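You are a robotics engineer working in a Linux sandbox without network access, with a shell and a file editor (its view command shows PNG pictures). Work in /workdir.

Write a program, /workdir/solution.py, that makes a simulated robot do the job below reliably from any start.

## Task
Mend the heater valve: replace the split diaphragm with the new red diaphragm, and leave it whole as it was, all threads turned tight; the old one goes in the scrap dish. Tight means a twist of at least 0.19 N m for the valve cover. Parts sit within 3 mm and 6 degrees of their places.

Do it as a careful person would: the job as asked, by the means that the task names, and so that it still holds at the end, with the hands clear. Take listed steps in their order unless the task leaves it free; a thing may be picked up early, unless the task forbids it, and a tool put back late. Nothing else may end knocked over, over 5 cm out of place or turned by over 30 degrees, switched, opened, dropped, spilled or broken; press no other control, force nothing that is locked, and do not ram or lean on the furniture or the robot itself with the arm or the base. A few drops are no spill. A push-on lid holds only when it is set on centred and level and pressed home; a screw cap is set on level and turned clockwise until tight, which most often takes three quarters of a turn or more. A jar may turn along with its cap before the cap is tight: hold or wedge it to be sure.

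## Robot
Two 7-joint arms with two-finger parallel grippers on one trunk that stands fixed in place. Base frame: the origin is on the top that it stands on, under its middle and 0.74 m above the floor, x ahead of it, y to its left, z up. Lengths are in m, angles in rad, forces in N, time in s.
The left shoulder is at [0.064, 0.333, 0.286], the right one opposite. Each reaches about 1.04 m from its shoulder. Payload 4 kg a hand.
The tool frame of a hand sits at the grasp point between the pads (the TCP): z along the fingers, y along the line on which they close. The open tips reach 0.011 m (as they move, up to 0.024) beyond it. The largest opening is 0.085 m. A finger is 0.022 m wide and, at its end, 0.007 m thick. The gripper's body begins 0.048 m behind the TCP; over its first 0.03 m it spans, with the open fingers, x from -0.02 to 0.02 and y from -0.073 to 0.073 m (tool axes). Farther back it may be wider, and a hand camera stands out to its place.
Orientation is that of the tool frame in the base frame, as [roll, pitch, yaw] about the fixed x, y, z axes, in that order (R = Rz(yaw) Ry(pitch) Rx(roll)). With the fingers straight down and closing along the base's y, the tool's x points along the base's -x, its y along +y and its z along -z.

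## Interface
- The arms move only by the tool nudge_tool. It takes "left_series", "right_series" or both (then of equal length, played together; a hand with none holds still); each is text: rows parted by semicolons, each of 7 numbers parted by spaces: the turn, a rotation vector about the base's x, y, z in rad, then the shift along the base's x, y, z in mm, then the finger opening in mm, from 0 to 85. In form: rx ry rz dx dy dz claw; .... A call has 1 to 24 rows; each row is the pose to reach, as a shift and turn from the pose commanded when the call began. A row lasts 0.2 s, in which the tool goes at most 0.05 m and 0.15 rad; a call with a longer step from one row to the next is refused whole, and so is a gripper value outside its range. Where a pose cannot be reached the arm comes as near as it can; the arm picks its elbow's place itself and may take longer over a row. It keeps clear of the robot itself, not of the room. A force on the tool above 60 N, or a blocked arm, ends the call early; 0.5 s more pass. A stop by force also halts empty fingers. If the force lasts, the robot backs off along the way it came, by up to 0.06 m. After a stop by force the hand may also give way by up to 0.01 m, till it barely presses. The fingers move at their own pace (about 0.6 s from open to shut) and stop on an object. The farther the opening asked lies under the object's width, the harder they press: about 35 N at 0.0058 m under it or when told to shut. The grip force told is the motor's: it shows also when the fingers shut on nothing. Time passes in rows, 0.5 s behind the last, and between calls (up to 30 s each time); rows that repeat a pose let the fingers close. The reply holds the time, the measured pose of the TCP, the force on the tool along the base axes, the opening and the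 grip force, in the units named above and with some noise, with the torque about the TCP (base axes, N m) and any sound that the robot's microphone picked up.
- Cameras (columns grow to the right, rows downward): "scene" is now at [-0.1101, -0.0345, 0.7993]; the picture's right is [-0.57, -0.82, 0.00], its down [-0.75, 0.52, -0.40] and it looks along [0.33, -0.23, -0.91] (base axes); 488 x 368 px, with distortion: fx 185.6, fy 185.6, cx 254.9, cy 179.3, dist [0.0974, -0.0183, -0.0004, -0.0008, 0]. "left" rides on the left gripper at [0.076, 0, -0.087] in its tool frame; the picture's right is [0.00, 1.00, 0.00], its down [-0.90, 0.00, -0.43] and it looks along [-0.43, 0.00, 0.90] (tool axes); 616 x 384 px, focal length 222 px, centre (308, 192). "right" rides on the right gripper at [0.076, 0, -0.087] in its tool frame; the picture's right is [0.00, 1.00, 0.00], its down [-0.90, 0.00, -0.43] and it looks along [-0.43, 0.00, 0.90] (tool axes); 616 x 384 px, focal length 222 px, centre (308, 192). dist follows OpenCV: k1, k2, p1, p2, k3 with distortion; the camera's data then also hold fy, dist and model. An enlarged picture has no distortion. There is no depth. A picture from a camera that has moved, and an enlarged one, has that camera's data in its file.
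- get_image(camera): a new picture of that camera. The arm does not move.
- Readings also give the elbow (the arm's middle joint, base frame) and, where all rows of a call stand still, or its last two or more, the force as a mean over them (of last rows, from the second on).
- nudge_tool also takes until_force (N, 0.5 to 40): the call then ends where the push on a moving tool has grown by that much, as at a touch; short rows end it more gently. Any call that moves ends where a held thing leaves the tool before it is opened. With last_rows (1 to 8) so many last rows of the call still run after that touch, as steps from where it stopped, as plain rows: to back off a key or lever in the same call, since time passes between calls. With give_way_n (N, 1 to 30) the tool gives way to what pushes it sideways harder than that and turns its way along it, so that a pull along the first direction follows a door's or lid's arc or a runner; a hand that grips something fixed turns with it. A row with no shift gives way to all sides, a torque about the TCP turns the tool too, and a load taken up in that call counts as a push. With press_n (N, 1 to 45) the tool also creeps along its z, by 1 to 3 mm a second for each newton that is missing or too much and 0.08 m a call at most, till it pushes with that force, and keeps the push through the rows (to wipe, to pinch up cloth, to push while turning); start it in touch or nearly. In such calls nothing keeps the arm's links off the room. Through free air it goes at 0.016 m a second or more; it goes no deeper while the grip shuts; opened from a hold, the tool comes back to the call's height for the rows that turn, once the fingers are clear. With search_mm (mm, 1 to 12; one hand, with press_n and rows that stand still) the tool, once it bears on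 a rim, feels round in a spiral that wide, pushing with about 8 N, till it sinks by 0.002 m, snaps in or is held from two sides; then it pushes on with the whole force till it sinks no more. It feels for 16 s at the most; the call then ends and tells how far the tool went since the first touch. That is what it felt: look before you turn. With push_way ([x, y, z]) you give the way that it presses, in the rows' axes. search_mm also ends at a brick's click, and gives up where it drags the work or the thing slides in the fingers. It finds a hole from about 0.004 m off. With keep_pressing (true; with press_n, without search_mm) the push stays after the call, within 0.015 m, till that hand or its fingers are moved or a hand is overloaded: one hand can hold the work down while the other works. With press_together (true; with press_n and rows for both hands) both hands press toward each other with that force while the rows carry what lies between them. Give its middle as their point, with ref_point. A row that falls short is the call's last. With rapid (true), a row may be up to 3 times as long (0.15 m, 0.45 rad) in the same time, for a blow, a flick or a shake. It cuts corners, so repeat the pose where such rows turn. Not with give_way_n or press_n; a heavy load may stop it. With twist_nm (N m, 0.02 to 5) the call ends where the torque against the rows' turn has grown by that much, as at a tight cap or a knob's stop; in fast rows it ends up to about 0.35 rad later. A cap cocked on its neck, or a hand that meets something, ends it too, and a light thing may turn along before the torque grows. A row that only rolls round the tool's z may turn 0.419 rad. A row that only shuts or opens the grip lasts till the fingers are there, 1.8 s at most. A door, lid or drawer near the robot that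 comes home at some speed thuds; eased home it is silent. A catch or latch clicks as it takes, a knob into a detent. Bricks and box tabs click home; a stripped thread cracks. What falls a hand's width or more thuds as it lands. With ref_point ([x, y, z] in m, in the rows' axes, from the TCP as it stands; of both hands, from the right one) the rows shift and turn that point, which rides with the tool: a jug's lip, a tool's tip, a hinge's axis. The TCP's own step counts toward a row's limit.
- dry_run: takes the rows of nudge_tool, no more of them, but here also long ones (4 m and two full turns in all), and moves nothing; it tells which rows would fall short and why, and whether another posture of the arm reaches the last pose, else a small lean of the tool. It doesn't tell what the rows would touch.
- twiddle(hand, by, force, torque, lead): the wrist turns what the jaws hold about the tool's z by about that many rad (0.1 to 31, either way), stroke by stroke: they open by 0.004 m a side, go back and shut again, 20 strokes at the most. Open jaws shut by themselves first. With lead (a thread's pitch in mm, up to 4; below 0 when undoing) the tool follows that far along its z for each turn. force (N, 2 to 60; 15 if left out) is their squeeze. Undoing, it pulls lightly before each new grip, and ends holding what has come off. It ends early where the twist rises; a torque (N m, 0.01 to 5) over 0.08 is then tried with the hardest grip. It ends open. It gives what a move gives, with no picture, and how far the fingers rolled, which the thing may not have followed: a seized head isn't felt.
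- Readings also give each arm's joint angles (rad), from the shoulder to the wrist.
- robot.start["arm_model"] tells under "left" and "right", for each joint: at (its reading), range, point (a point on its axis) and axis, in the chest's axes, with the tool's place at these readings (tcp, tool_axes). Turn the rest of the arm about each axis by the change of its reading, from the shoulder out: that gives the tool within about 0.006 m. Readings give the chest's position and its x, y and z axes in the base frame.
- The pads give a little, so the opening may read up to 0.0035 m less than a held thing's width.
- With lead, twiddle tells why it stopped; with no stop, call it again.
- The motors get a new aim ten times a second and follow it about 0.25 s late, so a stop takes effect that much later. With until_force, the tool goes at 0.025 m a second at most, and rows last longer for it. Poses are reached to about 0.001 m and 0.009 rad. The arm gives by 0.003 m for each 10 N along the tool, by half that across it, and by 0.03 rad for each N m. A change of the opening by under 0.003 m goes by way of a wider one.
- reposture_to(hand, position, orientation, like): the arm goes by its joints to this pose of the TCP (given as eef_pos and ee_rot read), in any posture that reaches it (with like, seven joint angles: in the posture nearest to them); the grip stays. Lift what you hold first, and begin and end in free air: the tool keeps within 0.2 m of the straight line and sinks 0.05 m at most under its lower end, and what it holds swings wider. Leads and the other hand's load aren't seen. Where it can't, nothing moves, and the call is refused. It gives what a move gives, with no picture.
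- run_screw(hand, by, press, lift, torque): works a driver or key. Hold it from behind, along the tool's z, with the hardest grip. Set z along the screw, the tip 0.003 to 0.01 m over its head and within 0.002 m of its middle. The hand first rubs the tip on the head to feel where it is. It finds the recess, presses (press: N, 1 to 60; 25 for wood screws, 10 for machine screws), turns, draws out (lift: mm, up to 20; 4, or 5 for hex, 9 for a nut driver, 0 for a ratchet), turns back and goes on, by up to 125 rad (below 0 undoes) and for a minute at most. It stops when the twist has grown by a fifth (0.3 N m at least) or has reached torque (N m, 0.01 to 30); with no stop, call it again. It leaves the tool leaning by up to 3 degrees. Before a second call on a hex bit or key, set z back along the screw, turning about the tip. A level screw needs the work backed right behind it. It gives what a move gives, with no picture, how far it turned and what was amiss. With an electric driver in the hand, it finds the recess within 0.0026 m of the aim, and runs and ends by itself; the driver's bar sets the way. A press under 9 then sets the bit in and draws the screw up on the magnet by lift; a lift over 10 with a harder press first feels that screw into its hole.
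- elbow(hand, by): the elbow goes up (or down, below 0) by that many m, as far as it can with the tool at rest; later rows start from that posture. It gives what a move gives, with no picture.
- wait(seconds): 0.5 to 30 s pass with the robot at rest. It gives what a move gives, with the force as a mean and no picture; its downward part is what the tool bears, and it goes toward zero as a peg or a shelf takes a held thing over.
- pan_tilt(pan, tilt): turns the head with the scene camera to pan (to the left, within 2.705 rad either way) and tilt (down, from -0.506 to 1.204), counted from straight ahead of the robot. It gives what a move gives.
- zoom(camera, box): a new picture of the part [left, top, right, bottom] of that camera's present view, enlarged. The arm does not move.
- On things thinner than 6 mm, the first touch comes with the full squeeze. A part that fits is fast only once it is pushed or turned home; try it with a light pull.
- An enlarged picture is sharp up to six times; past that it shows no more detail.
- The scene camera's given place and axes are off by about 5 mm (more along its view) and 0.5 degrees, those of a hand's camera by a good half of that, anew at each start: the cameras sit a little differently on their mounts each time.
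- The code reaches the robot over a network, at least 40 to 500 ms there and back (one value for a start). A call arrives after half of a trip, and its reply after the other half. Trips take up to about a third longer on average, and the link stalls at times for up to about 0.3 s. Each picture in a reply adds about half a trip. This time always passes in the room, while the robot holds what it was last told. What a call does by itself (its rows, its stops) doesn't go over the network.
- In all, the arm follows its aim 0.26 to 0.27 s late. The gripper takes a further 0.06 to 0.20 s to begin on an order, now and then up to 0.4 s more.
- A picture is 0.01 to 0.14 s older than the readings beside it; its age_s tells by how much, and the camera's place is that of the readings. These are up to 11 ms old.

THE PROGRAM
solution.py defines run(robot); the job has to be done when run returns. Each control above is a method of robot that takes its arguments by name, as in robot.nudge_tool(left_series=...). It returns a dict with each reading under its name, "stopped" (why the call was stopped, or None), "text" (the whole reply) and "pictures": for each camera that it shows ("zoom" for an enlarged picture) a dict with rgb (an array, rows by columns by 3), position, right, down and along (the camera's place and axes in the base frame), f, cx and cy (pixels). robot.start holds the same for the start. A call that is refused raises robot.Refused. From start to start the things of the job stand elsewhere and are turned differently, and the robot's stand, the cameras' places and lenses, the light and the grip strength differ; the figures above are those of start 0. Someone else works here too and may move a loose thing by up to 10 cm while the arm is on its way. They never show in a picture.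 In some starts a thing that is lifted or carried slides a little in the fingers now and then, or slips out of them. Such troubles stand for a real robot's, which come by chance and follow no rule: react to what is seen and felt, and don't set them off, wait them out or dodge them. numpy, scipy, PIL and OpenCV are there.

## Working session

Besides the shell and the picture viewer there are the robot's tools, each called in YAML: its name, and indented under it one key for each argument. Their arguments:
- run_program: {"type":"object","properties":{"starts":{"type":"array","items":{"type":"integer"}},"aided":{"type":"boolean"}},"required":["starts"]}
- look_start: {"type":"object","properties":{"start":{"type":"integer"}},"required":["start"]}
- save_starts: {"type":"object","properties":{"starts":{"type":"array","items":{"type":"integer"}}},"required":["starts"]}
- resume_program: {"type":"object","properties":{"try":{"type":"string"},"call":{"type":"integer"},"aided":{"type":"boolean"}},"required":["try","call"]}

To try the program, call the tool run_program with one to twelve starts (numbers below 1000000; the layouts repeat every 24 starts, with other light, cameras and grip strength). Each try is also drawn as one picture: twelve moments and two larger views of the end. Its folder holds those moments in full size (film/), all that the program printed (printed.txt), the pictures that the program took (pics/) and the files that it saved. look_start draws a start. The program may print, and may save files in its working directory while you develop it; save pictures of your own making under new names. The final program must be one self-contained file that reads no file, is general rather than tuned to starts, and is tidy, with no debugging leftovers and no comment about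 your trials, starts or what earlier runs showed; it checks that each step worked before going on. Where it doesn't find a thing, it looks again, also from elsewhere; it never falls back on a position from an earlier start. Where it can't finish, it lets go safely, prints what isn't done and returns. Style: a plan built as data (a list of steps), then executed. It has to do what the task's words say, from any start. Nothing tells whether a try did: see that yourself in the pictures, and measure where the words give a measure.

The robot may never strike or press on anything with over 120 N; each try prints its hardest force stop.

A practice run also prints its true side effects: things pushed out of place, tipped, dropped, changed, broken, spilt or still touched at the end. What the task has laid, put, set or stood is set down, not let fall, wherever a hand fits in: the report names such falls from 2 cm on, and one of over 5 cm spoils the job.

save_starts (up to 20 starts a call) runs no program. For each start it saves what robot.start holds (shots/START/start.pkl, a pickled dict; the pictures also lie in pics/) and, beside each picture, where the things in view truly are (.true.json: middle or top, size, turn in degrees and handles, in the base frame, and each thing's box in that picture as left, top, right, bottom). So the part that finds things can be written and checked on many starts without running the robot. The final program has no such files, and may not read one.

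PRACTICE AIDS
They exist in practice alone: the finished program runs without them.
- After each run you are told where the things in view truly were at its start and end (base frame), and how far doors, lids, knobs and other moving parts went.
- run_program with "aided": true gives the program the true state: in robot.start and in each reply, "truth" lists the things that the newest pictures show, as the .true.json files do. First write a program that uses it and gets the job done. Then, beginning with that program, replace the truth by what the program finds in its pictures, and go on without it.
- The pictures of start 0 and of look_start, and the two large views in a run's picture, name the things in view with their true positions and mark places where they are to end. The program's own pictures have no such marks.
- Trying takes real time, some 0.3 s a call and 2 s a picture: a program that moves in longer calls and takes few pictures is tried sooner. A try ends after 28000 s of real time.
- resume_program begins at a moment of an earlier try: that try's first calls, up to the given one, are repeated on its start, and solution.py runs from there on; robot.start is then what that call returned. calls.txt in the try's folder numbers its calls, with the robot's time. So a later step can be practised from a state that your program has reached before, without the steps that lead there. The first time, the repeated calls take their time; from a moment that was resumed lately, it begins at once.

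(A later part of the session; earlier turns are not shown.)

```bash
cd /workdir; cat src/50_job.py
```

```text
# ---------------------------------------------------------------- the work

YAWS = np.linspace(0, TURN, 48, endpoint=False)
SPINS = (np.zeros((len(YAWS), 3)), turn_by(YAWS[:, None] * UP))
LEANS = (0.0, 0.17, -0.17, 0.35, -0.35, 0.52)
FLAT = TURN / 8
FALLEN = 0.7
# The cover is tight from 0.19 N m on; the aim leaves room for the noise of the readings.
TIGHT_AIM = 0.28
# The valve stands loose.  Pressed to the table, it does not turn along with its cover.
LIGHT_PRESS, FIRM_PRESS = ({"press_n": force, "push_way": [0, 0, -1]} for force in (6, 16))
LIGHT_PULL = {"press_n": 5, "push_way": [0, 0, 1]}
# A stroke ends at either end of the thread, with too little twist to take the valve round.
GENTLY = {"pace": 0.07, "twist_nm": 0.12}
SHIFT_PER_NEWTON = 0.0001


def grip_width(part):
    return 2 * part.posts[-1][0]


def clear_opening(part):
    return grip_width(part) + 0.022


def hover_height(part):
    """How far the hand rises from its grip to be well clear of the part."""
    return height_of(part) - part.bite + 0.03


def rest_height(part):
    """The height at which the part's foot comes to rest when it is set into the valve."""
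    return part.seat + (THREAD_LENGTH if part is COVER else 0)


def hold_on(part, lean):
    """The hand's pose in the part's frame when it grips the part with this lean."""
    axes, low_side = hand_axes(0.0, lean), np.copysign(0.011, lean)
    corner = np.array([low_side * (1 - abs(lean) / 0.8), 0, part.bite])
    return corner - axes @ [low_side, 0, tip_reach(grip_width(part))], axes


def around(pose, hold):
    """The hand's poses with this hold on a part at this pose, one for each yaw."""
    return compose(pose, compose(SPINS, hold))


def level_at(point):
    return np.array(point, float), np.eye(3)


def apart(a, b):
    """The distance between points as seen from above."""
    return length((a - b)[..., :2])


def hull(part, pose, margin):
    """Points round the part, for a picture to take in."""
    (_, radius, near, far, _), (top_radius, _, top) = part.edges[0], part.posts[-1]
    rings = [(radius + margin, np.nanmin([near, far])), (radius + margin, far), (top_radius, top + margin)]
    return pose[0] + np.vstack([r * ROUND[::8] + z * UP for r, z in rings]) @ pose[1].T


class Repair:
    """What is known of the things on the table, and the steps of the job."""

    def __init__(self, robot):
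        self.room = Room()
        self.arms = [Arm(robot, hand, self.room) for hand in ("left", "right")]
        self.arm = None
        self.poses = {}
        self.last_seen = {}
        self.fitted = [OLD, PIN, COVER]
        self.tries = 0
        self.surface = np.full(GRID.shape[:2], np.nan)

    # -- keeping track

    @property
    def valve(self):
        """What the valve looks like now."""
        looks = ((COVER, SHUT), (OLD, WORN), (NEW, MENDED))
        return next((look for part, look in looks if part in self.fitted), EMPTY)

    @property
    def centre(self):
        return self.poses["valve"][0] * [1, 1, 0]

    @property
    def valve_top(self):
        return max([RIM_HEIGHT] + [part.seat + height_of(part) for part in self.fitted])

    def seat_of(self, part):
        return level_at(self.centre + part.seat * UP)

    def note(self, thing, pose, sure=True):
        """Takes note of where a thing is, or seems to be, and renews the obstacles."""
        self.poses[thing.name] = pose
        if sure:
            self.last_seen[thing.name] = pose[0]
        things = self.room.things
        things["valve"] = [(*self.centre[:2], PLATE_RADIUS, 0, PLATE_HEIGHT),
                           (*self.centre[:2], 0.04, 0, self.valve_top)]
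        for part in (COVER, PIN, OLD, NEW, DISH):
            things.pop(part.name, None)
            if part in self.fitted:
                self.poses[part.name], self.last_seen[part.name] = self.seat_of(part), self.centre
            elif part.name in self.poses and part is not self.arm.held:
                x, y, z = self.poses[part.name][0]
                things[part.name] = [(x, y, part.posts[0][0], 0, z + height_of(part))]

    def count_in(self, part):
        """Takes note that the part now sits in the valve, and so tells where that is."""
        if part not in self.fitted:
            self.fitted.append(part)
            place = self.poses[part.name][0] * [1, 1, 0]
            self.note(self.valve, level_at(place + (rest_height(part) - part.seat) * UP))

    def beside(self, part):
        """The names of the part and of what it lies in, which the fingers may come close to."""
        place = self.poses[part.name][0]
        return [part.name] + [name for name in ("valve", DISH.name) if apart(self.poses[name][0], place) < 0.06]

    def look(self):
        view = self.arm.look()
        self.chart(view)
        return view

    def chart(self, view):
        """Renews the map of the bare, level places."""
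        bare = np.full(self.surface.shape, np.nan)
        for shade, height in SURFACES.items():
            values, seen = view.shade_at(shade, GRID + height * UP)
            bare[values > 0.5] = height
        self.surface = np.where(seen > 0, bare, self.surface)

    # -- finding things

    def haunt(self, thing):
        """Where a thing is to be expected: a middle, and a reach round it."""
        return (self.last_seen[thing.name], 0.14) if thing.name in self.last_seen else (self.centre, 0.33)

    def candidates(self, thing, views, least):
        """The places where these views seem to show a thing, the likeliest first."""
        if thing is DISH:
            found = spot_dish(views)
        else:
            found = spot_part(views, thing, [0.0] if thing.seat is None else [0.004, thing.seat], least)
        if self.poses:
            middle, reach = self.haunt(thing)
            found = [(score - 2 * max(apart(place, middle) - reach, 0), place) for score, place in found]
        others = set(self.room.things) - set(LOOKALIKES.get(thing.name, ()))
        places = [place for score, place in sorted(found, key=lambda peak: -peak[0]) if score > least]
        return [place for place in places
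                if (apart(place, self.centre) < 0.03 if place[2] > 0.02 else self.room.distance(place, others) > 0.008)]

    def spot(self, thing, views):
        """The likeliest pose of a thing in these views; None if they don't show it."""
        return next(map(level_at, self.candidates(thing, views, 0.4)), None)

    def lookout(self, places, weights):
        """An easy, new pose high over the table whose camera sees most of the places, and which it sees."""
        arm = self.arm
        _, bearing = arm.bearing(weights @ places / weights.sum())
        radius, swing, height, roll = (grid.ravel() for grid in np.meshgrid(
            (0.24, 0.31, 0.38), (-0.6, -0.3, 0, 0.3, 0.6), (0.26, 0.35), (-2.2, -1.5, -0.7, 0, 0.7, 1.5, 2.2)))
        points, axes = arm.over(radius, bearing + swing, height), hand_axes(bearing + swing + roll, 0.0)
        seen = arm.sight(points, axes, places) & (length(places - points[:, None]) < 0.52)
        change = np.abs(roll - arm.roll)
        cost = arm.strain(points, axes) - seen @ weights / weights.sum() + 0.03 * np.abs(swing)
        best = np.argmin(cost + 0.01 * change + 0.2 * (change < 0.5))
        return (points[best], axes[best]), seen[best]

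    def search(self, thing):
        """Looks for a thing from here and then from other places, till it is seen."""
        middle, reach = self.haunt(thing)
        places = GRID[::8, ::8].reshape(-1, 3)
        places = places[(apart(places, middle) < reach) & (self.room.distance(places, self.room.things) > 0.03)]
        weights = np.ones(len(places))
        for _ in range(7):
            pose = self.spot(thing, [self.look()])
            if pose is not None:
                return self.note(thing, pose, sure=thing is DISH)
            goal, seen = self.lookout(places, weights)
            self.arm.travel(goal)
            weights[seen] *= 0.15
        raise Trouble(f"the {thing.name} is not to be seen")

    def find_valve(self):
        """Draws both hands back and looks round, and if need be again from farther forward, for the valve.
        Takes note of the leaflet; gives the valve's pose and the views."""
        self.room.things.clear()
        views = [arm.first_view for arm in self.arms]
        for arm in self.arms:
            arm.rise_to(PARK_HEIGHT)
        for forward in (0.0, 0.8):
            for arm in self.arms:
                for roll in np.copysign(1.5, arm.roll) * np.array([1, 0, -1]):
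                    arm.travel(arm.parked(roll, forward))
                    views.append(arm.look())
                if forward:
                    arm.travel(arm.parked(roll))
            self.room.leaflet = find_leaflet(views)
            for view in views:
                view.screens.update(self.room.screens())
                self.chart(view)
            valve = self.spot(SHUT, views)
            if valve is not None:
                return valve, views
        raise Trouble("the valve is not to be seen")

    def viewpoint(self, goal, targets, rise):
        """A pose near the goal and at least by rise over it, from which the targets are in plain view."""
        arm = self.arm
        up, side, across = (grid.ravel() for grid in np.meshgrid(
            (0, 0.02, 0.05, 0.09, 0.14), (-0.11, -0.08, -0.06, -0.04, -0.02, 0, 0.025, 0.05),
            (-0.09, -0.05, 0, 0.05, 0.09)))
        yaw = yaw_and_lean(goal[1])[0]
        offsets = np.outer(up + rise, UP) + np.outer(side, heading(yaw)) + np.outer(across, heading(yaw + TURN / 4))
        points, axes = goal[0] + offsets, np.broadcast_to(goal[1], (len(offsets), 3, 3))
        cost = arm.strain(points, axes) - 2 * arm.sight(points, axes, targets).mean(1) + 3 * length(offsets)
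        return points[np.argmin(cost)], goal[1]

    def measure(self, part, slack):
        """Fits a part in a close picture of where it should be; gives its pose, or None, and the picture."""
        expected = self.poses[part.name]
        view = self.arm.zoom(hull(part, expected, 0.015))
        pose, quality = fit(part, [view], expected, slack)
        if quality < 0.7:
            guess = self.spot(part, [view])
            if guess is not None:
                pose, quality = max((pose, quality), fit(part, [view], guess, slack), key=lambda result: result[1])
        if quality <= 0.45:
            return None, view
        if part is SHUT:
            pose = pose[0], turn_by(flats_of(view, pose[0] + height_of(SHUT) * UP) * UP)
        elif tilt_of(pose[1][:, 2]) > 0.05:
            pose = self.second_view(part, pose, view)
        return pose, view

    def approach(self, part, plan, slack, rise):
        """Goes to look at a part from near the pose that plan gives for working on it, till the part
        is found where it was expected; gives that pose."""
        for _ in range(5):
            expected = self.poses[part.name]
            self.arm.travel(self.viewpoint(plan(), hull(part, expected, 0.004), rise))
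            pose, _ = self.measure(part, slack)
            if pose is None:
                self.search(part)
                continue
            self.note(part, pose)
            if length(pose[0] - expected[0]) < 0.012:
                return plan()
        raise Trouble(f"the {part.name} could not be measured")

    def second_view(self, part, pose, view):
        """Settles the tilt of a part with a picture from another side."""
        points, axes = around(level_at(pose[0] + 0.1 * UP), hold_on(part, 0.0))
        change = np.abs(wrap(YAWS - yaw_and_lean(self.arm.aim[1])[0]))
        best = np.argmin(self.arm.strain(points, axes) + np.abs(change - 1.6))
        self.arm.travel(self.viewpoint((points[best], axes[best]), hull(part, pose, 0.004), 0))
        views = [view, self.arm.zoom(hull(part, pose, 0.015))]
        fits = [fit(part, views, start, TUMBLING) for start in (pose, level_at(pose[0]))]
        better, quality = max(fits, key=lambda result: result[1])
        return better if quality > 0.45 else pose

    def view_dish(self, part, hold, rise):
        """Goes to look at the whole dish, till it is found where it was expected; gives its place."""
        rings = np.vstack([radius * ROUND[::6] for radius in (0.04, 0.085)])
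        for _ in range(4):
            expected = self.poses[DISH.name][0]
            self.arm.travel(self.viewpoint(self.at_dish(part, hold)[0], expected + rings, rise))
            self.search(DISH)
            if apart(self.poses[DISH.name][0], expected) < 0.025:
                return self.poses[DISH.name][0]
        raise Trouble("the dish could not be measured")

    def lies_in_dish(self, part):
        """Looks whether the part lies in the dish, if it may."""
        if self.arm.held or apart(self.poses[part.name][0], self.poses[DISH.name][0]) > DISH_SIDE:
            return False
        dish = self.view_dish(part, hold_on(part, 0.0), 0.08)
        pose, _ = self.measure(part, TUMBLING)
        return pose is not None and apart(pose[0], dish) < 0.025

    def circle(self, place, distance):
        """Takes the camera to three sides of a place in turn, looking down at it aslant from this distance."""
        arm = self.arm
        roll, lean = (grid.ravel() for grid in np.meshgrid(np.linspace(-2.5, 2.5, 21), np.linspace(-0.2, 0.5, 8)))
        axes = hand_axes(arm.bearing(place)[1] + roll, lean)
        points = place - axes @ (arm.camera[0] + distance * np.array([-0.3, 0, 0.95]))
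        cost = 2 * arm.strain(points, axes, opening=WIDE_OPEN) - 0.5 * lean
        chosen = [np.argmin(cost + 0.1 * np.abs(np.abs(roll) - 2))]
        for _ in range(2):
            cost = cost + np.maximum(1 - np.abs(wrap(roll - roll[chosen[-1]])) / 2, 0) ** 2
            chosen.append(np.argmin(cost))
        for index in sorted(chosen, key=lambda k: -roll[k] * np.copysign(1, arm.roll)):
            if arm.way_to((points[index], axes[index]), WIDE_OPEN) is not None:
                arm.travel((points[index], axes[index]), WIDE_OPEN)
            yield

    def survey(self, part):
        """Looks for a part that may have fallen, from afar and then from near; tells if it was found."""
        views = [self.look() for _ in self.circle(self.haunt(part)[0] * [1, 1, 0], 0.32)]
        fits = [fit_solid(part, views, place) for place in self.candidates(part, views, 0.12)[:5]]
        pose, score = max(fits, key=lambda result: result[1], default=(None, 0))
        if score < 0.3:
            return False
        middle = pose[0] + height_of(part) / 3 * pose[1][:, 2]
        views = [self.arm.zoom(middle + 0.06 * np.vstack([np.eye(3), -np.eye(3)])) for _ in self.circle(middle, 0.21)]
        pose, score = fit_solid(part, views, middle - height_of(part) / 3 * UP)
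        found = score > (0.7 if apart(pose[0], self.centre) < PLATE_RADIUS else 0.45)
        if found:
            self.note(part, pose)
        return found

    # -- choosing how to hold

    def costs(self, pose, hold, skip, opening):
< truncated lines 321-487 >
....arm
        if not arm.move(raised(arm.aim, depth - arm.foot[2]), step=step, until_force=force):
            raise Trouble(f"there is nothing under the {arm.held.name}")
        return arm.foot[2]

    def let_go(self):
        arm, part = self.arm, self.arm.held
        pose, arm.held = level_at(arm.foot), None
        self.note(part, pose)
        arm.fingers(arm.width + 0.022)
        arm.move(raised(arm.aim, hover_height(part)), step=0.01)

    def over_floor(self, part, floor, hold, skip):
        """The hand's pose in which it carries the part in, with this hold, over a place; and its cost."""
        goal, cost = self.easiest(part, level_at(floor), hold, skip)
        return raised(goal, (self.arm.carry_height if self.arm.held else 0.04) + (0.012 if skip else -floor[2])), cost

    def carry_to(self, floor, skip):
        self.arm.travel(self.over_floor(self.arm.held, floor, invert(self.arm.in_hand), skip)[0])

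    def set_down(self, floor, skip):
        """Sets the held part down with its foot at this point."""
        arm, part = self.arm, self.arm.held
        self.carry_to(floor, skip)
        self.check_hold()
        if arm.move(raised(self.upright_over(floor), 0.008), step=0.004, until_force=4) \
                or self.lower(floor[2] - 0.012, 0.001) > floor[2] + 0.004:
            raise Trouble(f"the {part.name} met something before the place where it was to stand")
        self.let_go()

    def put_down_by_touch(self):
        part = self.arm.held
        place = self.free_place(part, invert(self.arm.in_hand))
        self.carry_to(place, ())
        self.lower(-0.045, 0.002)
        self.let_go()
        self.note(part, level_at(place))

    def free_place(self, part, hold):
        """A bare, level place near the valve, clear of all things, that the hand can get at with this hold."""
        self.look()
        bare = sum(ndimage.distance_transform_edt(self.surface == height) for height in SURFACES.values()) * CELL
        places = (GRID + np.nan_to_num(self.surface)[..., None] * UP)[::5, ::5]
        spare, gap = (room - part.posts[0][0] for room in (bare[::5, ::5], self.room.distance(places)))
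        costs = length(places - self.centre) + 4 * np.maximum(0.03 - spare, 0) + 3 * np.maximum(0.06 - gap, 0)
        roomy = (spare > 0.012) & (gap > 0.03)
        choices = []
        for near, place in sorted(zip(costs[roomy], places[roomy]), key=lambda choice: choice[0])[:120]:
            goal, cost = self.over_floor(part, place, hold, ())
            choices.append((near + cost, place, goal))
        while choices:
            _, place, goal = min(choices, key=lambda choice: choice[0])
            if self.arm.way_to(goal, self.arm.width) is not None:
                return place
            choices = [choice for choice in choices if apart(choice[1], place) > 0.08]
        raise Trouble(f"no free place for the {part.name} is seen")

    def insert(self, part):
        """Lowers the held part into its place in the valve, feeling round if it catches."""
        arm = self.arm
        home = rest_height(part)
        rise = self.valve_top + arm.sag + 0.006 - part.seat
        goal = self.approach(self.valve, lambda: self.at_valve(part, invert(arm.in_hand))[0], SLIDING, rise)
        arm.travel(raised(goal, rise))
        self.check_hold()
        goal = self.upright_over(self.centre + (self.valve_top + 0.004) * UP)
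        if arm.move(goal, step=0.004, until_force=4):
            raise Trouble(f"the {part.name} met the valve too early")
        arm.settle(goal[0])
        if all(self.lower(home - 0.008, 0.002 if part is COVER else 0.001, force) > home + 0.0008 for force in (3, 5)):
            arm.rest(search_mm=3, **LIGHT_PRESS)
        if not -0.003 < arm.foot[2] - home < 0.0017:
            raise Trouble(f"the {part.name} does not go in")

    # -- turning the cover

    def screwed(self, pose, angle):
        """The hand's pose on the cover when that is turned by this angle."""
        spin = turn_by(angle * UP)
        return self.centre + spin @ (pose[0] - self.centre) + angle / TURN * THREAD_PITCH * UP, spin @ pose[1]

    def turn(self, start, angle, pace, **options):
        """Turns the gripped cover from this pose of the hand; tells if it was stopped."""
        angles = np.linspace(0, angle, int(np.ceil(abs(angle) / pace)) + 1)
        return self.arm.play([self.screwed(start, share) for share in angles], **options)

    def follows_pull(self):
        """Pulls lightly at the gripped cover; tells whether it rises."""
        arm, height = self.arm, self.arm.pose[0][2]
        if arm.play([arm.aim] * 8, **LIGHT_PULL):
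            raise Trouble("the hand was stopped while it pulled at the cover")
        return arm.pose[0][2] > height + 0.0015 and arm.force[2] > -4

    def regrip(self, start, angle):
        """Lets go of the cover after a stroke, turns the hand back and grips again; gives the hand's pose.
        A stroke round a wrong centre ends with a push from the side, by which the centre is corrected."""
        arm, (place, axes) = self.arm, self.poses["valve"]
        shift = SHIFT_PER_NEWTON * (arm.force - arm.force @ turn_by(angle * UP))
        self.note(SHUT, (place + shift, axes))
        start = raised((start[0] + shift, start[1]), angle / TURN * THREAD_PITCH)
        arm.fingers(clear_opening(COVER))
        angles = np.linspace(angle, 0, int(np.ceil(abs(angle) / ROW_TURN)) + 1)
        if arm.play([self.screwed(start, share) for share in angles]):
            raise Trouble("the hand met something as it turned back")
        self.grip(COVER, grip_width(COVER))
        return start

    def grip_cover(self, way):
        """Grips the cover on the valve for strokes this way round; gives the hand's pose and their angle."""
        def plan():
            strokes = [(self.stroke(hold_on(COVER, lean), way), lean) for lean in LEANS]
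            return min(strokes, key=lambda choice: choice[0][1] + 0.4 * abs(choice[1]))[0]

        self.arm.unwind()
        self.approach(SHUT, lambda: plan()[0], FREE, hover_height(COVER))
        goal, _, angle = plan()
        return self.close_on(COVER, goal), angle

    def tighten(self):
        """Turns the gripped cover on in small steps, by its flats, till it is tight."""
        arm, twists = self.arm, [0.0, 0.0]
        if arm.width > grip_width(COVER) + 0.0012:
            self.regrip(self.screwed(arm.pose, FLAT / 2), -FLAT / 2)
        start = arm.pose
        for angle in -0.025 * np.arange(1, 17):
            arm.play([self.screwed(start, angle)] * 4, **FIRM_PRESS)
            twists.append(arm.twist_about(self.centre))
            if np.mean(twists[-3:]) > TIGHT_AIM:
                break
        else:
            raise Trouble("the cover does not get tight")
        arm.fingers(clear_opening(COVER))
        arm.move(raised(arm.aim, hover_height(COVER)), step=0.01)

    # -- the steps

    def look_over_table(self):
        """Finds the valve, chooses the hand that works, and finds the new diaphragm and the dish."""
        valve, views = self.find_valve()
        self.arm, idle = sorted(self.arms, key=lambda arm: arm.bearing(valve[0])[0])
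        self.note(SHUT, valve)
        for thing in (NEW, DISH):
            pose = self.spot(thing, views)
            if pose is not None:
                self.note(thing, pose)
        self.make_way(idle)
        for thing in (NEW, DISH):
            if thing.name not in self.poses:
                self.search(thing)
                self.make_way(idle)

    def make_way(self, idle):
        """Swings the idle hand outward no farther than the work needs."""
        bearings = idle.bearing(idle.aim[0])[1] + np.sign(idle.shoulder[1]) * np.linspace(0, 1, 11)
        points = idle.over(PARK_RADIUS, bearings, PARK_HEIGHT)
        places = np.array([pose[0] for pose in self.poses.values()])
        best = np.argmax(np.minimum(apart(points[:, None], places).min(1), 0.21))
        self.room.things.pop("idle hand", None)
        if best:
            idle.travel((points[best], turn_by((bearings[best] - bearings[0]) * UP) @ idle.aim[1]))
        camera = compose(idle.pose, idle.camera)[0]
        self.room.things["idle hand"] = [(*idle.pose[0][:2], 0.08, PARK_HEIGHT - 0.015, 0.8),
                                         (*camera[:2], 0.035, camera[2] - 0.03, camera[2] + 0.1)]

    def check_camera(self):
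        """Finds how the hand's camera sits, and its colour cast, from pictures of the valve from several sides."""
        arm, views = self.arm, []
        side = np.copysign(1, arm.roll)
        for roll, rise in ((1.6, 0.2), (1.6, 0.055), (0.0, 0.055), (-1.6, 0.055), (-0.8, 0.16)):
            yaw = arm.bearing(self.centre)[1] + side * roll
            grips = [compose((self.seat_of(COVER)[0], turn_by((yaw + more) * UP)), hold_on(COVER, lean))
                     for more in (0, -0.3, 0.3) for lean in (0.0, 0.2, 0.4)]
            grip = min(grips, key=lambda pose: arm.strain(*raised(pose, rise)))
            arm.travel(self.viewpoint(grip, hull(SHUT, self.poses["valve"], 0.01), rise))
            pose, view = self.measure(SHUT, FREE)
            if pose is None:
                self.search(SHUT)
                raise Trouble("the valve was not where it had been seen")
            self.note(SHUT, level_at(pose[0] * [1, 1, 0]))
            views.append(view)
        mount, pose, error = calibrate(views, self.poses["valve"])
        if error > 0.0004:
            raise Trouble("the pictures of the valve do not agree")
        arm.mount[:] = mount
        arm.gains *= white_balance(views, STEEL_HUE)
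        self.note(SHUT, pose)

    def unscrew_cover(self):
        """Loosens the cover with the valve pressed to the table, and turns it till it lifts off."""
        start, angle = self.grip_cover(1)
        in_hand = compose(invert(start), raised(self.poses["valve"], COVER.seat))
        if self.poses["valve"][0][2] < THREAD_LENGTH / 2:
            self.arm.rest(**FIRM_PRESS)
            if self.turn(start, FLAT, 0.04, **FIRM_PRESS):
                raise Trouble("the hand was stopped while it loosened the cover")
            start = self.regrip(start, FLAT)
        for _ in range(round(4 * TURN / angle)):
            stopped = self.turn(start, angle, **GENTLY)
            near_top = compose(self.screwed(start, angle), in_hand)[0][2] > rest_height(COVER) - 0.0005
            if (stopped or near_top) and self.follows_pull():
                return self.take_up(COVER, in_hand)
            if stopped:
                break
            start = self.regrip(start, angle)
        raise Trouble("the cover does not come off")

    def put_aside(self, part):
        self.pick_up(part)
        self.set_down(self.free_place(part, invert(self.arm.in_hand)), ())
        if self.measure(part, TUMBLING)[0] is None:
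            raise Trouble(f"the {part.name} is not seen where it was set down")

    def scrap(self, part):
        arm = self.arm
        if self.lies_in_dish(part):
            return
        self.pick_up(part, self.at_dish)
        dish = self.view_dish(part, invert(arm.in_hand), arm.carry_height + 0.016)
        self.set_down(dish + DISH_FLOOR * UP, [DISH.name])
        if not self.lies_in_dish(part):
            raise Trouble(f"the {part.name} is not in the dish")

    def fit_in(self, part):
        if part in self.fitted:
            return
        self.pick_up(part, self.at_valve)
        self.insert(part)
        self.let_go()
        pose, _ = self.measure(part, TUMBLING)
        if pose is None or apart(pose[0], self.centre) > 0.015 or abs(pose[0][2] - rest_height(part)) > 0.007 \
                or tilt_of(pose[1][:, 2]) > 0.085:
            raise Trouble(f"the {part.name} does not sit right")
        self.note(part, pose)
        self.count_in(part)

    def screw_on_cover(self):
        arm = self.arm
        self.fit_in(COVER)
        start, angle = self.grip_cover(-1)
        for stroke in range(round(-4 * TURN / angle)):
            if stroke:
                start = self.regrip(start, angle)
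            if self.turn(start, angle, **GENTLY, **LIGHT_PRESS):
                break
        self.tighten()
        self.approach(SHUT, lambda: raised(arm.aim, -hover_height(COVER)), FREE, hover_height(COVER))
        if self.poses["valve"][0][2] > 0.0015:
            self.unscrew_cover()
            raise Trouble("the cover got tight before it was down")

    def withdraw(self):
        self.arm.travel(raised(self.arm.aim, max(0.25 - self.arm.aim[0][2], 0)))

    # -- after trouble

    def recover(self):
        """Forgets what has slipped out, and gets the hand clear of the work."""
        arm = self.arm
        if arm is None:
            return
        if arm.lost:
            self.note(arm.lost, level_at(arm.foot * [1, 1, 0]))
            arm.lost = None
        if arm.held:
            self.lift_clear(apart(arm.foot, self.centre) < PLATE_RADIUS + 0.04)
        else:
            arm.fingers(max(arm.width, clear_opening(COVER)))
            arm.rise_to(0.17, step=0.01)
            arm.unwind()

    def give_up(self):
        """Sets down what the hand still holds, on a free place or else right here, and takes the hand clear."""
        arm = self.arm
        if arm is None:
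            return
        if arm.held:
            with suppress(Trouble):
                self.put_down_by_touch()
        if arm.held:
            self.lower(-0.045, 0.002)
            self.let_go()
        self.withdraw()


PLAN = [
    ("look over the table", Repair.look_over_table),
    ("check the hand's camera", Repair.check_camera),
    ("unscrew the cover", Repair.pick_up, COVER),
    ("put the cover aside", Repair.put_aside, COVER),
    ("put the push pin aside", Repair.put_aside, PIN),
    ("lay the split diaphragm in the scrap dish", Repair.scrap, OLD),
    ("fit the red diaphragm", Repair.fit_in, NEW),
    ("fit the push pin", Repair.fit_in, PIN),
    ("set the cover on", Repair.fit_in, COVER),
    ("screw the cover tight", Repair.screw_on_cover),
    ("see that the split diaphragm is still in the dish", Repair.scrap, OLD),
    ("take the hand clear", Repair.withdraw),
]
ATTEMPTS = 8


def carry_out(robot, repair, title, step, *arguments):
    """Tries a step, and after trouble again; tells whether it was done."""
    for attempt in range(ATTEMPTS):
        try:
            if attempt:
                repair.recover()
            step(repair, *arguments)
            return True
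        except (Trouble, ValueError, robot.Refused) as trouble:
            print(f"{title}: {trouble}")
    return False


def run(robot):
    repair = Repair(robot)
    for index, entry in enumerate(PLAN):
        if not carry_out(robot, repair, *entry):
            carry_out(robot, repair, "get clear", Repair.recover)
            carry_out(robot, repair, "let go safely", Repair.give_up)
            print("Not done: " + "; ".join(title for title, *_ in PLAN[index:]))
            return
    print("The valve is mended.")
```

```bash
cd /workdir; sed -n 318,490p src/50_job.py
```

```text
    # -- choosing how to hold

    def costs(self, pose, hold, skip, opening):
        """The hand's poses round a part, and how hard each is to take and to rise from."""
        points, axes = around(pose, hold)
        strain = self.arm.strain(np.stack([points, points + 0.04 * UP, points + 0.08 * UP]), axes, skip, opening)
        return points, axes, strain.max(0)

    def easiest(self, part, pose, hold, skip):
        """The best of the hand's poses with this hold on the part, and its cost."""
        points, axes, cost = self.costs(pose, hold, skip, clear_opening(part))
        roll = self.arm.roll_at(points, axes)
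        cost = cost + 0.02 * np.abs(roll - self.arm.roll) + 0.015 * np.abs(roll)
        best = np.argmin(cost)
        return (points[best], axes[best]), cost[best]

    def stroke(self, hold, way):
        """The best stroke with this hold on two flats of the cover: the hand's first pose, its cost, and the angle."""
        cover = raised(self.poses["valve"], COVER.seat)
        points, axes, strain = self.costs(cover, hold, ["valve"], clear_opening(COVER))
        roll, steps = self.arm.roll_at(points, axes), round(FLAT / YAWS[1])
        choices = []
        for flats in (1, 2):
            worst = np.max([np.roll(strain + 0.01 * np.abs(roll), -way * k) for k in range(flats * steps + 1)], 0)
            best = steps * np.argmin(worst[::steps])
            choices.append(((points[best], axes[best]), worst[best] + 0.6 / flats, way * flats * FLAT))
        return min(choices, key=lambda choice: choice[1])

    def at_valve(self, part, hold):
        """The best pose of the hand that holds the part in its seat, and its cost."""
        return self.easiest(part, self.seat_of(part), hold, ["valve", part.name])

    def at_dish(self, part, hold):
        return self.easiest(part, self.poses[DISH.name], hold, [DISH.name, part.name])

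    def choose_grip(self, part, onward):
        """The hand's pose on the part, with a lean that also suits the place that it goes on to."""
        choices = []
        for lean in LEANS:
            hold = hold_on(part, lean)
            pose, cost = self.easiest(part, self.poses[part.name], hold, self.beside(part))
            choices.append((cost + 0.4 * abs(lean) + (onward(part, hold)[1] if onward else 0), pose))
        return min(choices, key=lambda choice: choice[0])[1]

    # -- taking

    def grip(self, part, width):
        self.arm.fingers(SHUT_TIGHT)
        if abs(self.arm.width - width) > 0.003:
            raise Trouble(f"the fingers did not get the {part.name}")

    def close_on(self, part, goal):
        """Sinks round the part with open fingers, sees that it is still there, and grips it.
        Gives the hand's pose for the grip as the part lies now."""
        arm, mark = self.arm, self.valve if part in self.fitted else part
        arm.travel(raised(goal, hover_height(part)), clear_opening(part))
        if arm.move(goal, step=0.005, until_force=8):
            raise Trouble(f"the fingers met something on the way to the {part.name}")
        expected = self.poses[mark.name]
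        pose, quality = fit(mark, [arm.zoom(hull(mark, expected, 0.012))], expected, SLIDING)
        if quality < 0.4:
            raise Trouble(f"the {part.name} is not between the fingers")
        # Seen from this low, the far side of the shut valve mirrors the room: only a plain shift counts.
        if mark is not SHUT or apart(pose[0], expected[0]) > 0.005:
            self.note(mark, pose)
            goal = goal[0] + pose[0] - expected[0], goal[1]
        arm.move(goal)
        self.grip(part, grip_width(part))
        return goal

    def take_up(self, part, in_hand):
        """Lifts the gripped part clear, gently at first."""
        arm, start, in_valve = self.arm, self.arm.aim, "valve" in self.beside(part)
        if arm.move(raised(start, 0.012), step=0.002, until_force=9) or arm.force[2] < -5:
            arm.move(start, step=0.003)
            if part is COVER and in_valve:
                self.count_in(COVER)
            raise Trouble(f"the {part.name} does not come away")
        arm.held, arm.in_hand, arm.held_width = part, in_hand, arm.width
        self.tries = 0
        if part in self.fitted:
            self.fitted.remove(part)
        self.note(self.valve, level_at(self.centre))
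        self.lift_clear(in_valve)

    def lift_clear(self, of_valve):
        arm = self.arm
        height = self.valve_top + arm.sag + 0.006 if of_valve else arm.carry_height
        arm.move(raised(arm.aim, max(height - arm.foot[2], 0)), step=0.012)

    def stand_up(self, part):
        """Grips a fallen part across its rim, swings it as near upright as the hand can, and sets it down.
        It is not set down on edge, as it would roll away."""
        arm, (foot, axes) = self.arm, self.poses[part.name]
        (radius, _, top), tilt = part.posts[0], tilt_of(axes[:, 2])
        opening, pad = min(2 * radius + 0.02, WIDE_OPEN), (tip_reach(2 * radius) - 0.008) * UP
        leans, choices = np.arange(-1.25, 0.8, 0.1), []
        releases = [(0.8 * radius * UP - hand @ pad, hand) for hand in hand_axes(0.0, leans)]
        place = level_at(self.free_place(part, hold_on(part, 0.0)))
        onward = np.array([self.costs(place, hold, [part.name], opening)[2].min() for hold in releases])
        towards = np.arctan2(axes[1, 2], axes[0, 2])
        for way, yaw in product((1, -1), YAWS[::3] if tilt > np.pi - 0.15 else [towards]):
            hands = hand_axes(yaw + (way < 0) * np.pi, leans)
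            points = foot + top / 2 * axes[:, 2] - hands @ pad
            strain = arm.strain(np.stack([points, points + 0.04 * UP, points + 0.08 * UP]), hands, [part.name], opening)
            left = tilt + way * (leans - leans[:, None])
            cost = strain.max(0)[:, None] + onward + np.abs(left - 0.2) + 2 * (np.abs(left - 1.65) < 0.35)
            first, last = np.unravel_index(np.argmin(cost), cost.shape)
            choices.append((cost[first, last], (points[first], hands[first]), releases[last]))
        _, goal, release = min(choices, key=lambda choice: choice[0])
        arm.travel(raised(goal, 0.07), opening)
        if arm.move(goal, step=0.004, until_force=5):
            raise Trouble(f"the fingers met something on the way to the fallen {part.name}")
        self.grip(part, 2 * radius)
        self.take_up(part, invert(release))
        self.put_down_by_touch()

    def find_again(self, part):
        """Looks whether the part has fallen over, and stands it up if so."""
        for _ in range(5):
            if not self.survey(part) or tilt_of(self.poses[part.name][1][:, 2]) < FALLEN:
                return
            self.stand_up(part)
        raise Trouble(f"the {part.name} does not stay upright")

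    def pick_up(self, part, onward=None):
        """Takes the part from wherever it is, with a grip that suits the place that it goes on to.
        Every other try begins with a look at whether the part has fallen over."""
        if self.arm.held:
            return
        if part is COVER and part in self.fitted:
            return self.unscrew_cover()
        self.arm.unwind()
        self.tries += 1
        if self.tries > 1 and part in self.fitted:
            self.fitted.remove(part)
        if self.tries % 2 == 0:
            self.find_again(part)
        mark, slack = (self.valve, SLIDING) if part in self.fitted else (part, TUMBLING)
        goal = self.approach(mark, lambda: self.choose_grip(part, onward), slack, hover_height(part))
        self.take_up(part, compose(invert(self.close_on(part, goal)), self.poses[part.name]))

    def check_hold(self):
        """Sees how the part lies in the fingers.  If that can't be made out, the part is put down."""
        arm, part = self.arm, self.arm.held
        pose = compose(arm.pose, arm.in_hand)
        view = arm.zoom(np.vstack([hull(part, pose, 0.015), hull(part, raised(pose, -arm.sag), 0.008)]))
        best, quality = None, 0.45
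        for swing, sunk in product((0.0, 0.25, -0.25), np.append(np.arange(0, arm.sag, 0.006), -0.006)):
            within = compose((np.zeros(3), turn_by([0, swing, 0])), compose(invert(arm.pose), raised(pose, -sunk)))
            found = fit(part, [view], arm.pose, SLIPPING, within)
            if found[1] > quality:
                best, quality = found
            if quality > 0.7:
                break
        if best is None:
            self.put_down_by_touch()
            raise Trouble(f"the {part.name} sat askew in the fingers")
        arm.in_hand = compose(invert(arm.pose), best)

    # -- putting

    def upright_over(self, point):
        """The hand's pose, near its present one, that holds the part upright with its foot at the point."""
        axes = tipped_to((self.arm.aim[1] @ self.arm.in_hand[1])[:, 2]).T @ self.arm.aim[1]
        return point - axes @ self.arm.in_hand[0], axes

    def lower(self, depth, step, force=3):
        """Sinks till the held part touches, but no deeper than this; gives the height of its foot at the touch."""
        arm = self.arm
        if not arm.move(raised(arm.aim, depth - arm.foot[2]), step=step, until_force=force):
            raise Trouble(f"there is nothing under the {arm.held.name}")
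        return arm.foot[2]
```

```bash
cd /workdir; cat dev/hooks.py; cat dev/lg.sh; grep -n "fit the" runs/041_start91/log.txt
```

```text
# ======== development log (not part of the final program)
import json as _json, time as _time, traceback as _tb
np.set_printoptions(precision=4, suppress=True, linewidth=250)
_LOG = open('log.txt', 'w'); _T = {}; _N = [0]; _J = []; _TAG = ['']
def log(*a): print(*a, file=_LOG, flush=True)
def _mm(v): return np.round(np.asarray(v) * 1000, 1).tolist()
_TN = {'valve': 'heater valve'}
def _truth(part):
    t = _T.get(_TN.get(part.name, part.name))
    if not t: return ''
    c = np.array(t['centre']); c[2] -= t['size'][2] / 2 if t['tilt'] < 3 else height_of(part) / 2
    return c, t['tilt']
class _Spy:
    def __init__(s, r): s.r = r; s.start = r.start; s.Refused = r.Refused; s.see(r.start)
    def see(s, r):
        for t in r.get('truth') or []: _T[t['name']] = t
    def __getattr__(s, n):
        def call(**k):
            _N[0] += 1; r = getattr(s.r, n)(**k); s.see(r)
            h = k.get('camera') or k.get('hand') or ('left' if 'left_series' in k else 'right')
            if n in ('zoom', 'get_image'):
                a = _J[0].arms[h != 'left']
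                log(f'  {_N[0]} {n} {h}')
                open('views.jsonl', 'a').write(_json.dumps(dict(n=_N[0], tag=_TAG[0], valve=_J[0].poses['valve'][0].tolist() if 'valve' in _J[0].poses else None, in_hand=a.held and [x.tolist() for x in a.in_hand], tool=[x.tolist() for x in a.pose], hand=h, width=a.width, held=a.held and a.held.name, mount=a.mount.tolist(), gains=a.gains.tolist(), truth=list(_T.values()), fitted=[p.name for p in _J[0].fitted])) + '\n')
            elif h + '_eef_pos' in r:
                R = Rotation.from_euler('xyz', r[h + '_ee_rot']).as_matrix(); y, l = yaw_and_lean(R)
                o = {x: v for x, v in k.items() if 'series' not in x}; rows = k.get(h + '_series', '').count(';') + 1
                log(f"  {_N[0]} {n[:5]} {h[0]} x{rows} {o or ''} t{r['time']} p{_mm(r[h+'_eef_pos'])} y{np.degrees(y):.0f} l{np.degrees(l):.1f} F{r[h+'_wrist_force']} M{r[h+'_moment']} {'foot'+str(_mm(compose((np.array(r[h+'_eef_pos']),R),_J[0].arm.in_hand)[0])) if _J and _J[0].arm and _J[0].arm.held else ''} w{r[h+'_grip_width']} g{r[h+'_gripper_force']} q{np.round(r[h+'_joint angles'],1).tolist()}",
                    ('STOP ' + r['stopped'][:150]) if r['stopped'] else '', *['HEARD ' + x for x in r['text'].split('\n') if 'sound' in x.lower() or 'heard' in x.lower()])
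            return r
        return call
_fit = fit
def fit(part, views, frame, slack, within=None, **k):
    pose, q = _fit(part, views, frame, slack, within, **k); t = _truth(part)
    log(f'    fit {part.name} {"hand" if within else ""} q{q:.2f} at{_mm(pose[0])} tilt{np.degrees(tilt_of(pose[1][:,2])):.1f}', f'err{_mm(pose[0]-t[0])} T{t[1]}' if t else '',
        f'inhand{_mm(compose(invert(frame),pose)[0])} a{np.degrees(yaw_and_lean(pose[1].T@frame[1])[1]):.1f}' if within else '')
    return pose, q
_fs = fit_solid
def fit_solid(part, views, places):
    t0 = _time.process_time(); pose, q = _fs(part, views, places); t = _T.get(part.name, {})
    log(f'    solid {part.name} s{q:.2f} at{_mm(pose[0])} axis{pose[1][:,2].round(2)} tilt{np.degrees(tilt_of(pose[1][:,2])):.0f} mid{_mm(pose[0]+height_of(part)/2*pose[1][:,2])} T{t.get("centre")} {t.get("tilt")} {_time.process_time()-t0:.0f}s')
    return pose, q
_cal = calibrate
def calibrate(views, valve):
    r = _cal(views, valve); log('    calibrate', _mm(r[0]), _mm(r[1][0]), _mm(r[2])); return r
def _wrap(name):
    f = getattr(Repair, name)
    def g(self, *a, **k):
        t0 = _time.process_time(); r = f(self, *a, **k)
        log(f'    {name}', getattr(a[0], 'name', a[0]) if a and not isinstance(a[0], np.ndarray) else '', '->', _mm(r[0]) if isinstance(r, tuple) else r, f'{_time.process_time()-t0:.1f}s'); return r
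    setattr(Repair, name, g)
for _n in ('spot', 'free_place', 'lower'): _wrap(_n)
_tw = Arm.twist_about
def _t(self, p): r = _tw(self, p); log('    twist', round(r, 3)); return r
Arm.twist_about = _t
_init = Repair.__init__
def _i(self, robot): _J.append(self); _init(self, robot)
Repair.__init__ = _i
def _step(title, f):
    def g(self, *a):
        log('==', title)
        try: f(self, *a)
        except Exception as e: log('!!', repr(e), [x.name for x in _tb.extract_tb(e.__traceback__)][1:]); raise
    return g
PLAN = [(e[0], _step(e[0], e[1]), *e[2:]) for e in PLAN]
_run = run
def run(robot):
    _run(_Spy(robot)); log('cpu', _time.process_time(), 'calls', _N[0])
#!/bin/bash
# lg.sh run from to : compact log
sed -n "${2:-1},${3:-\$}p" /workdir/runs/$1/log.txt | sed -E "s/ q\[.*\]//; s/; the commanded pose is now the measured one//; s/stopped in row/row/; s/ \((left|right) hand\)//; s/, /,/g; s/'//g; s/nudge //" | cut -c1-${W:-210}
172:== fit the red diaphragm
205:== fit the push pin
216:== fit the push pin
273:== fit the push pin
312:== fit the push pin
350:== fit the push pin
388:== fit the push pin
426:== fit the push pin
464:== fit the push pin
```

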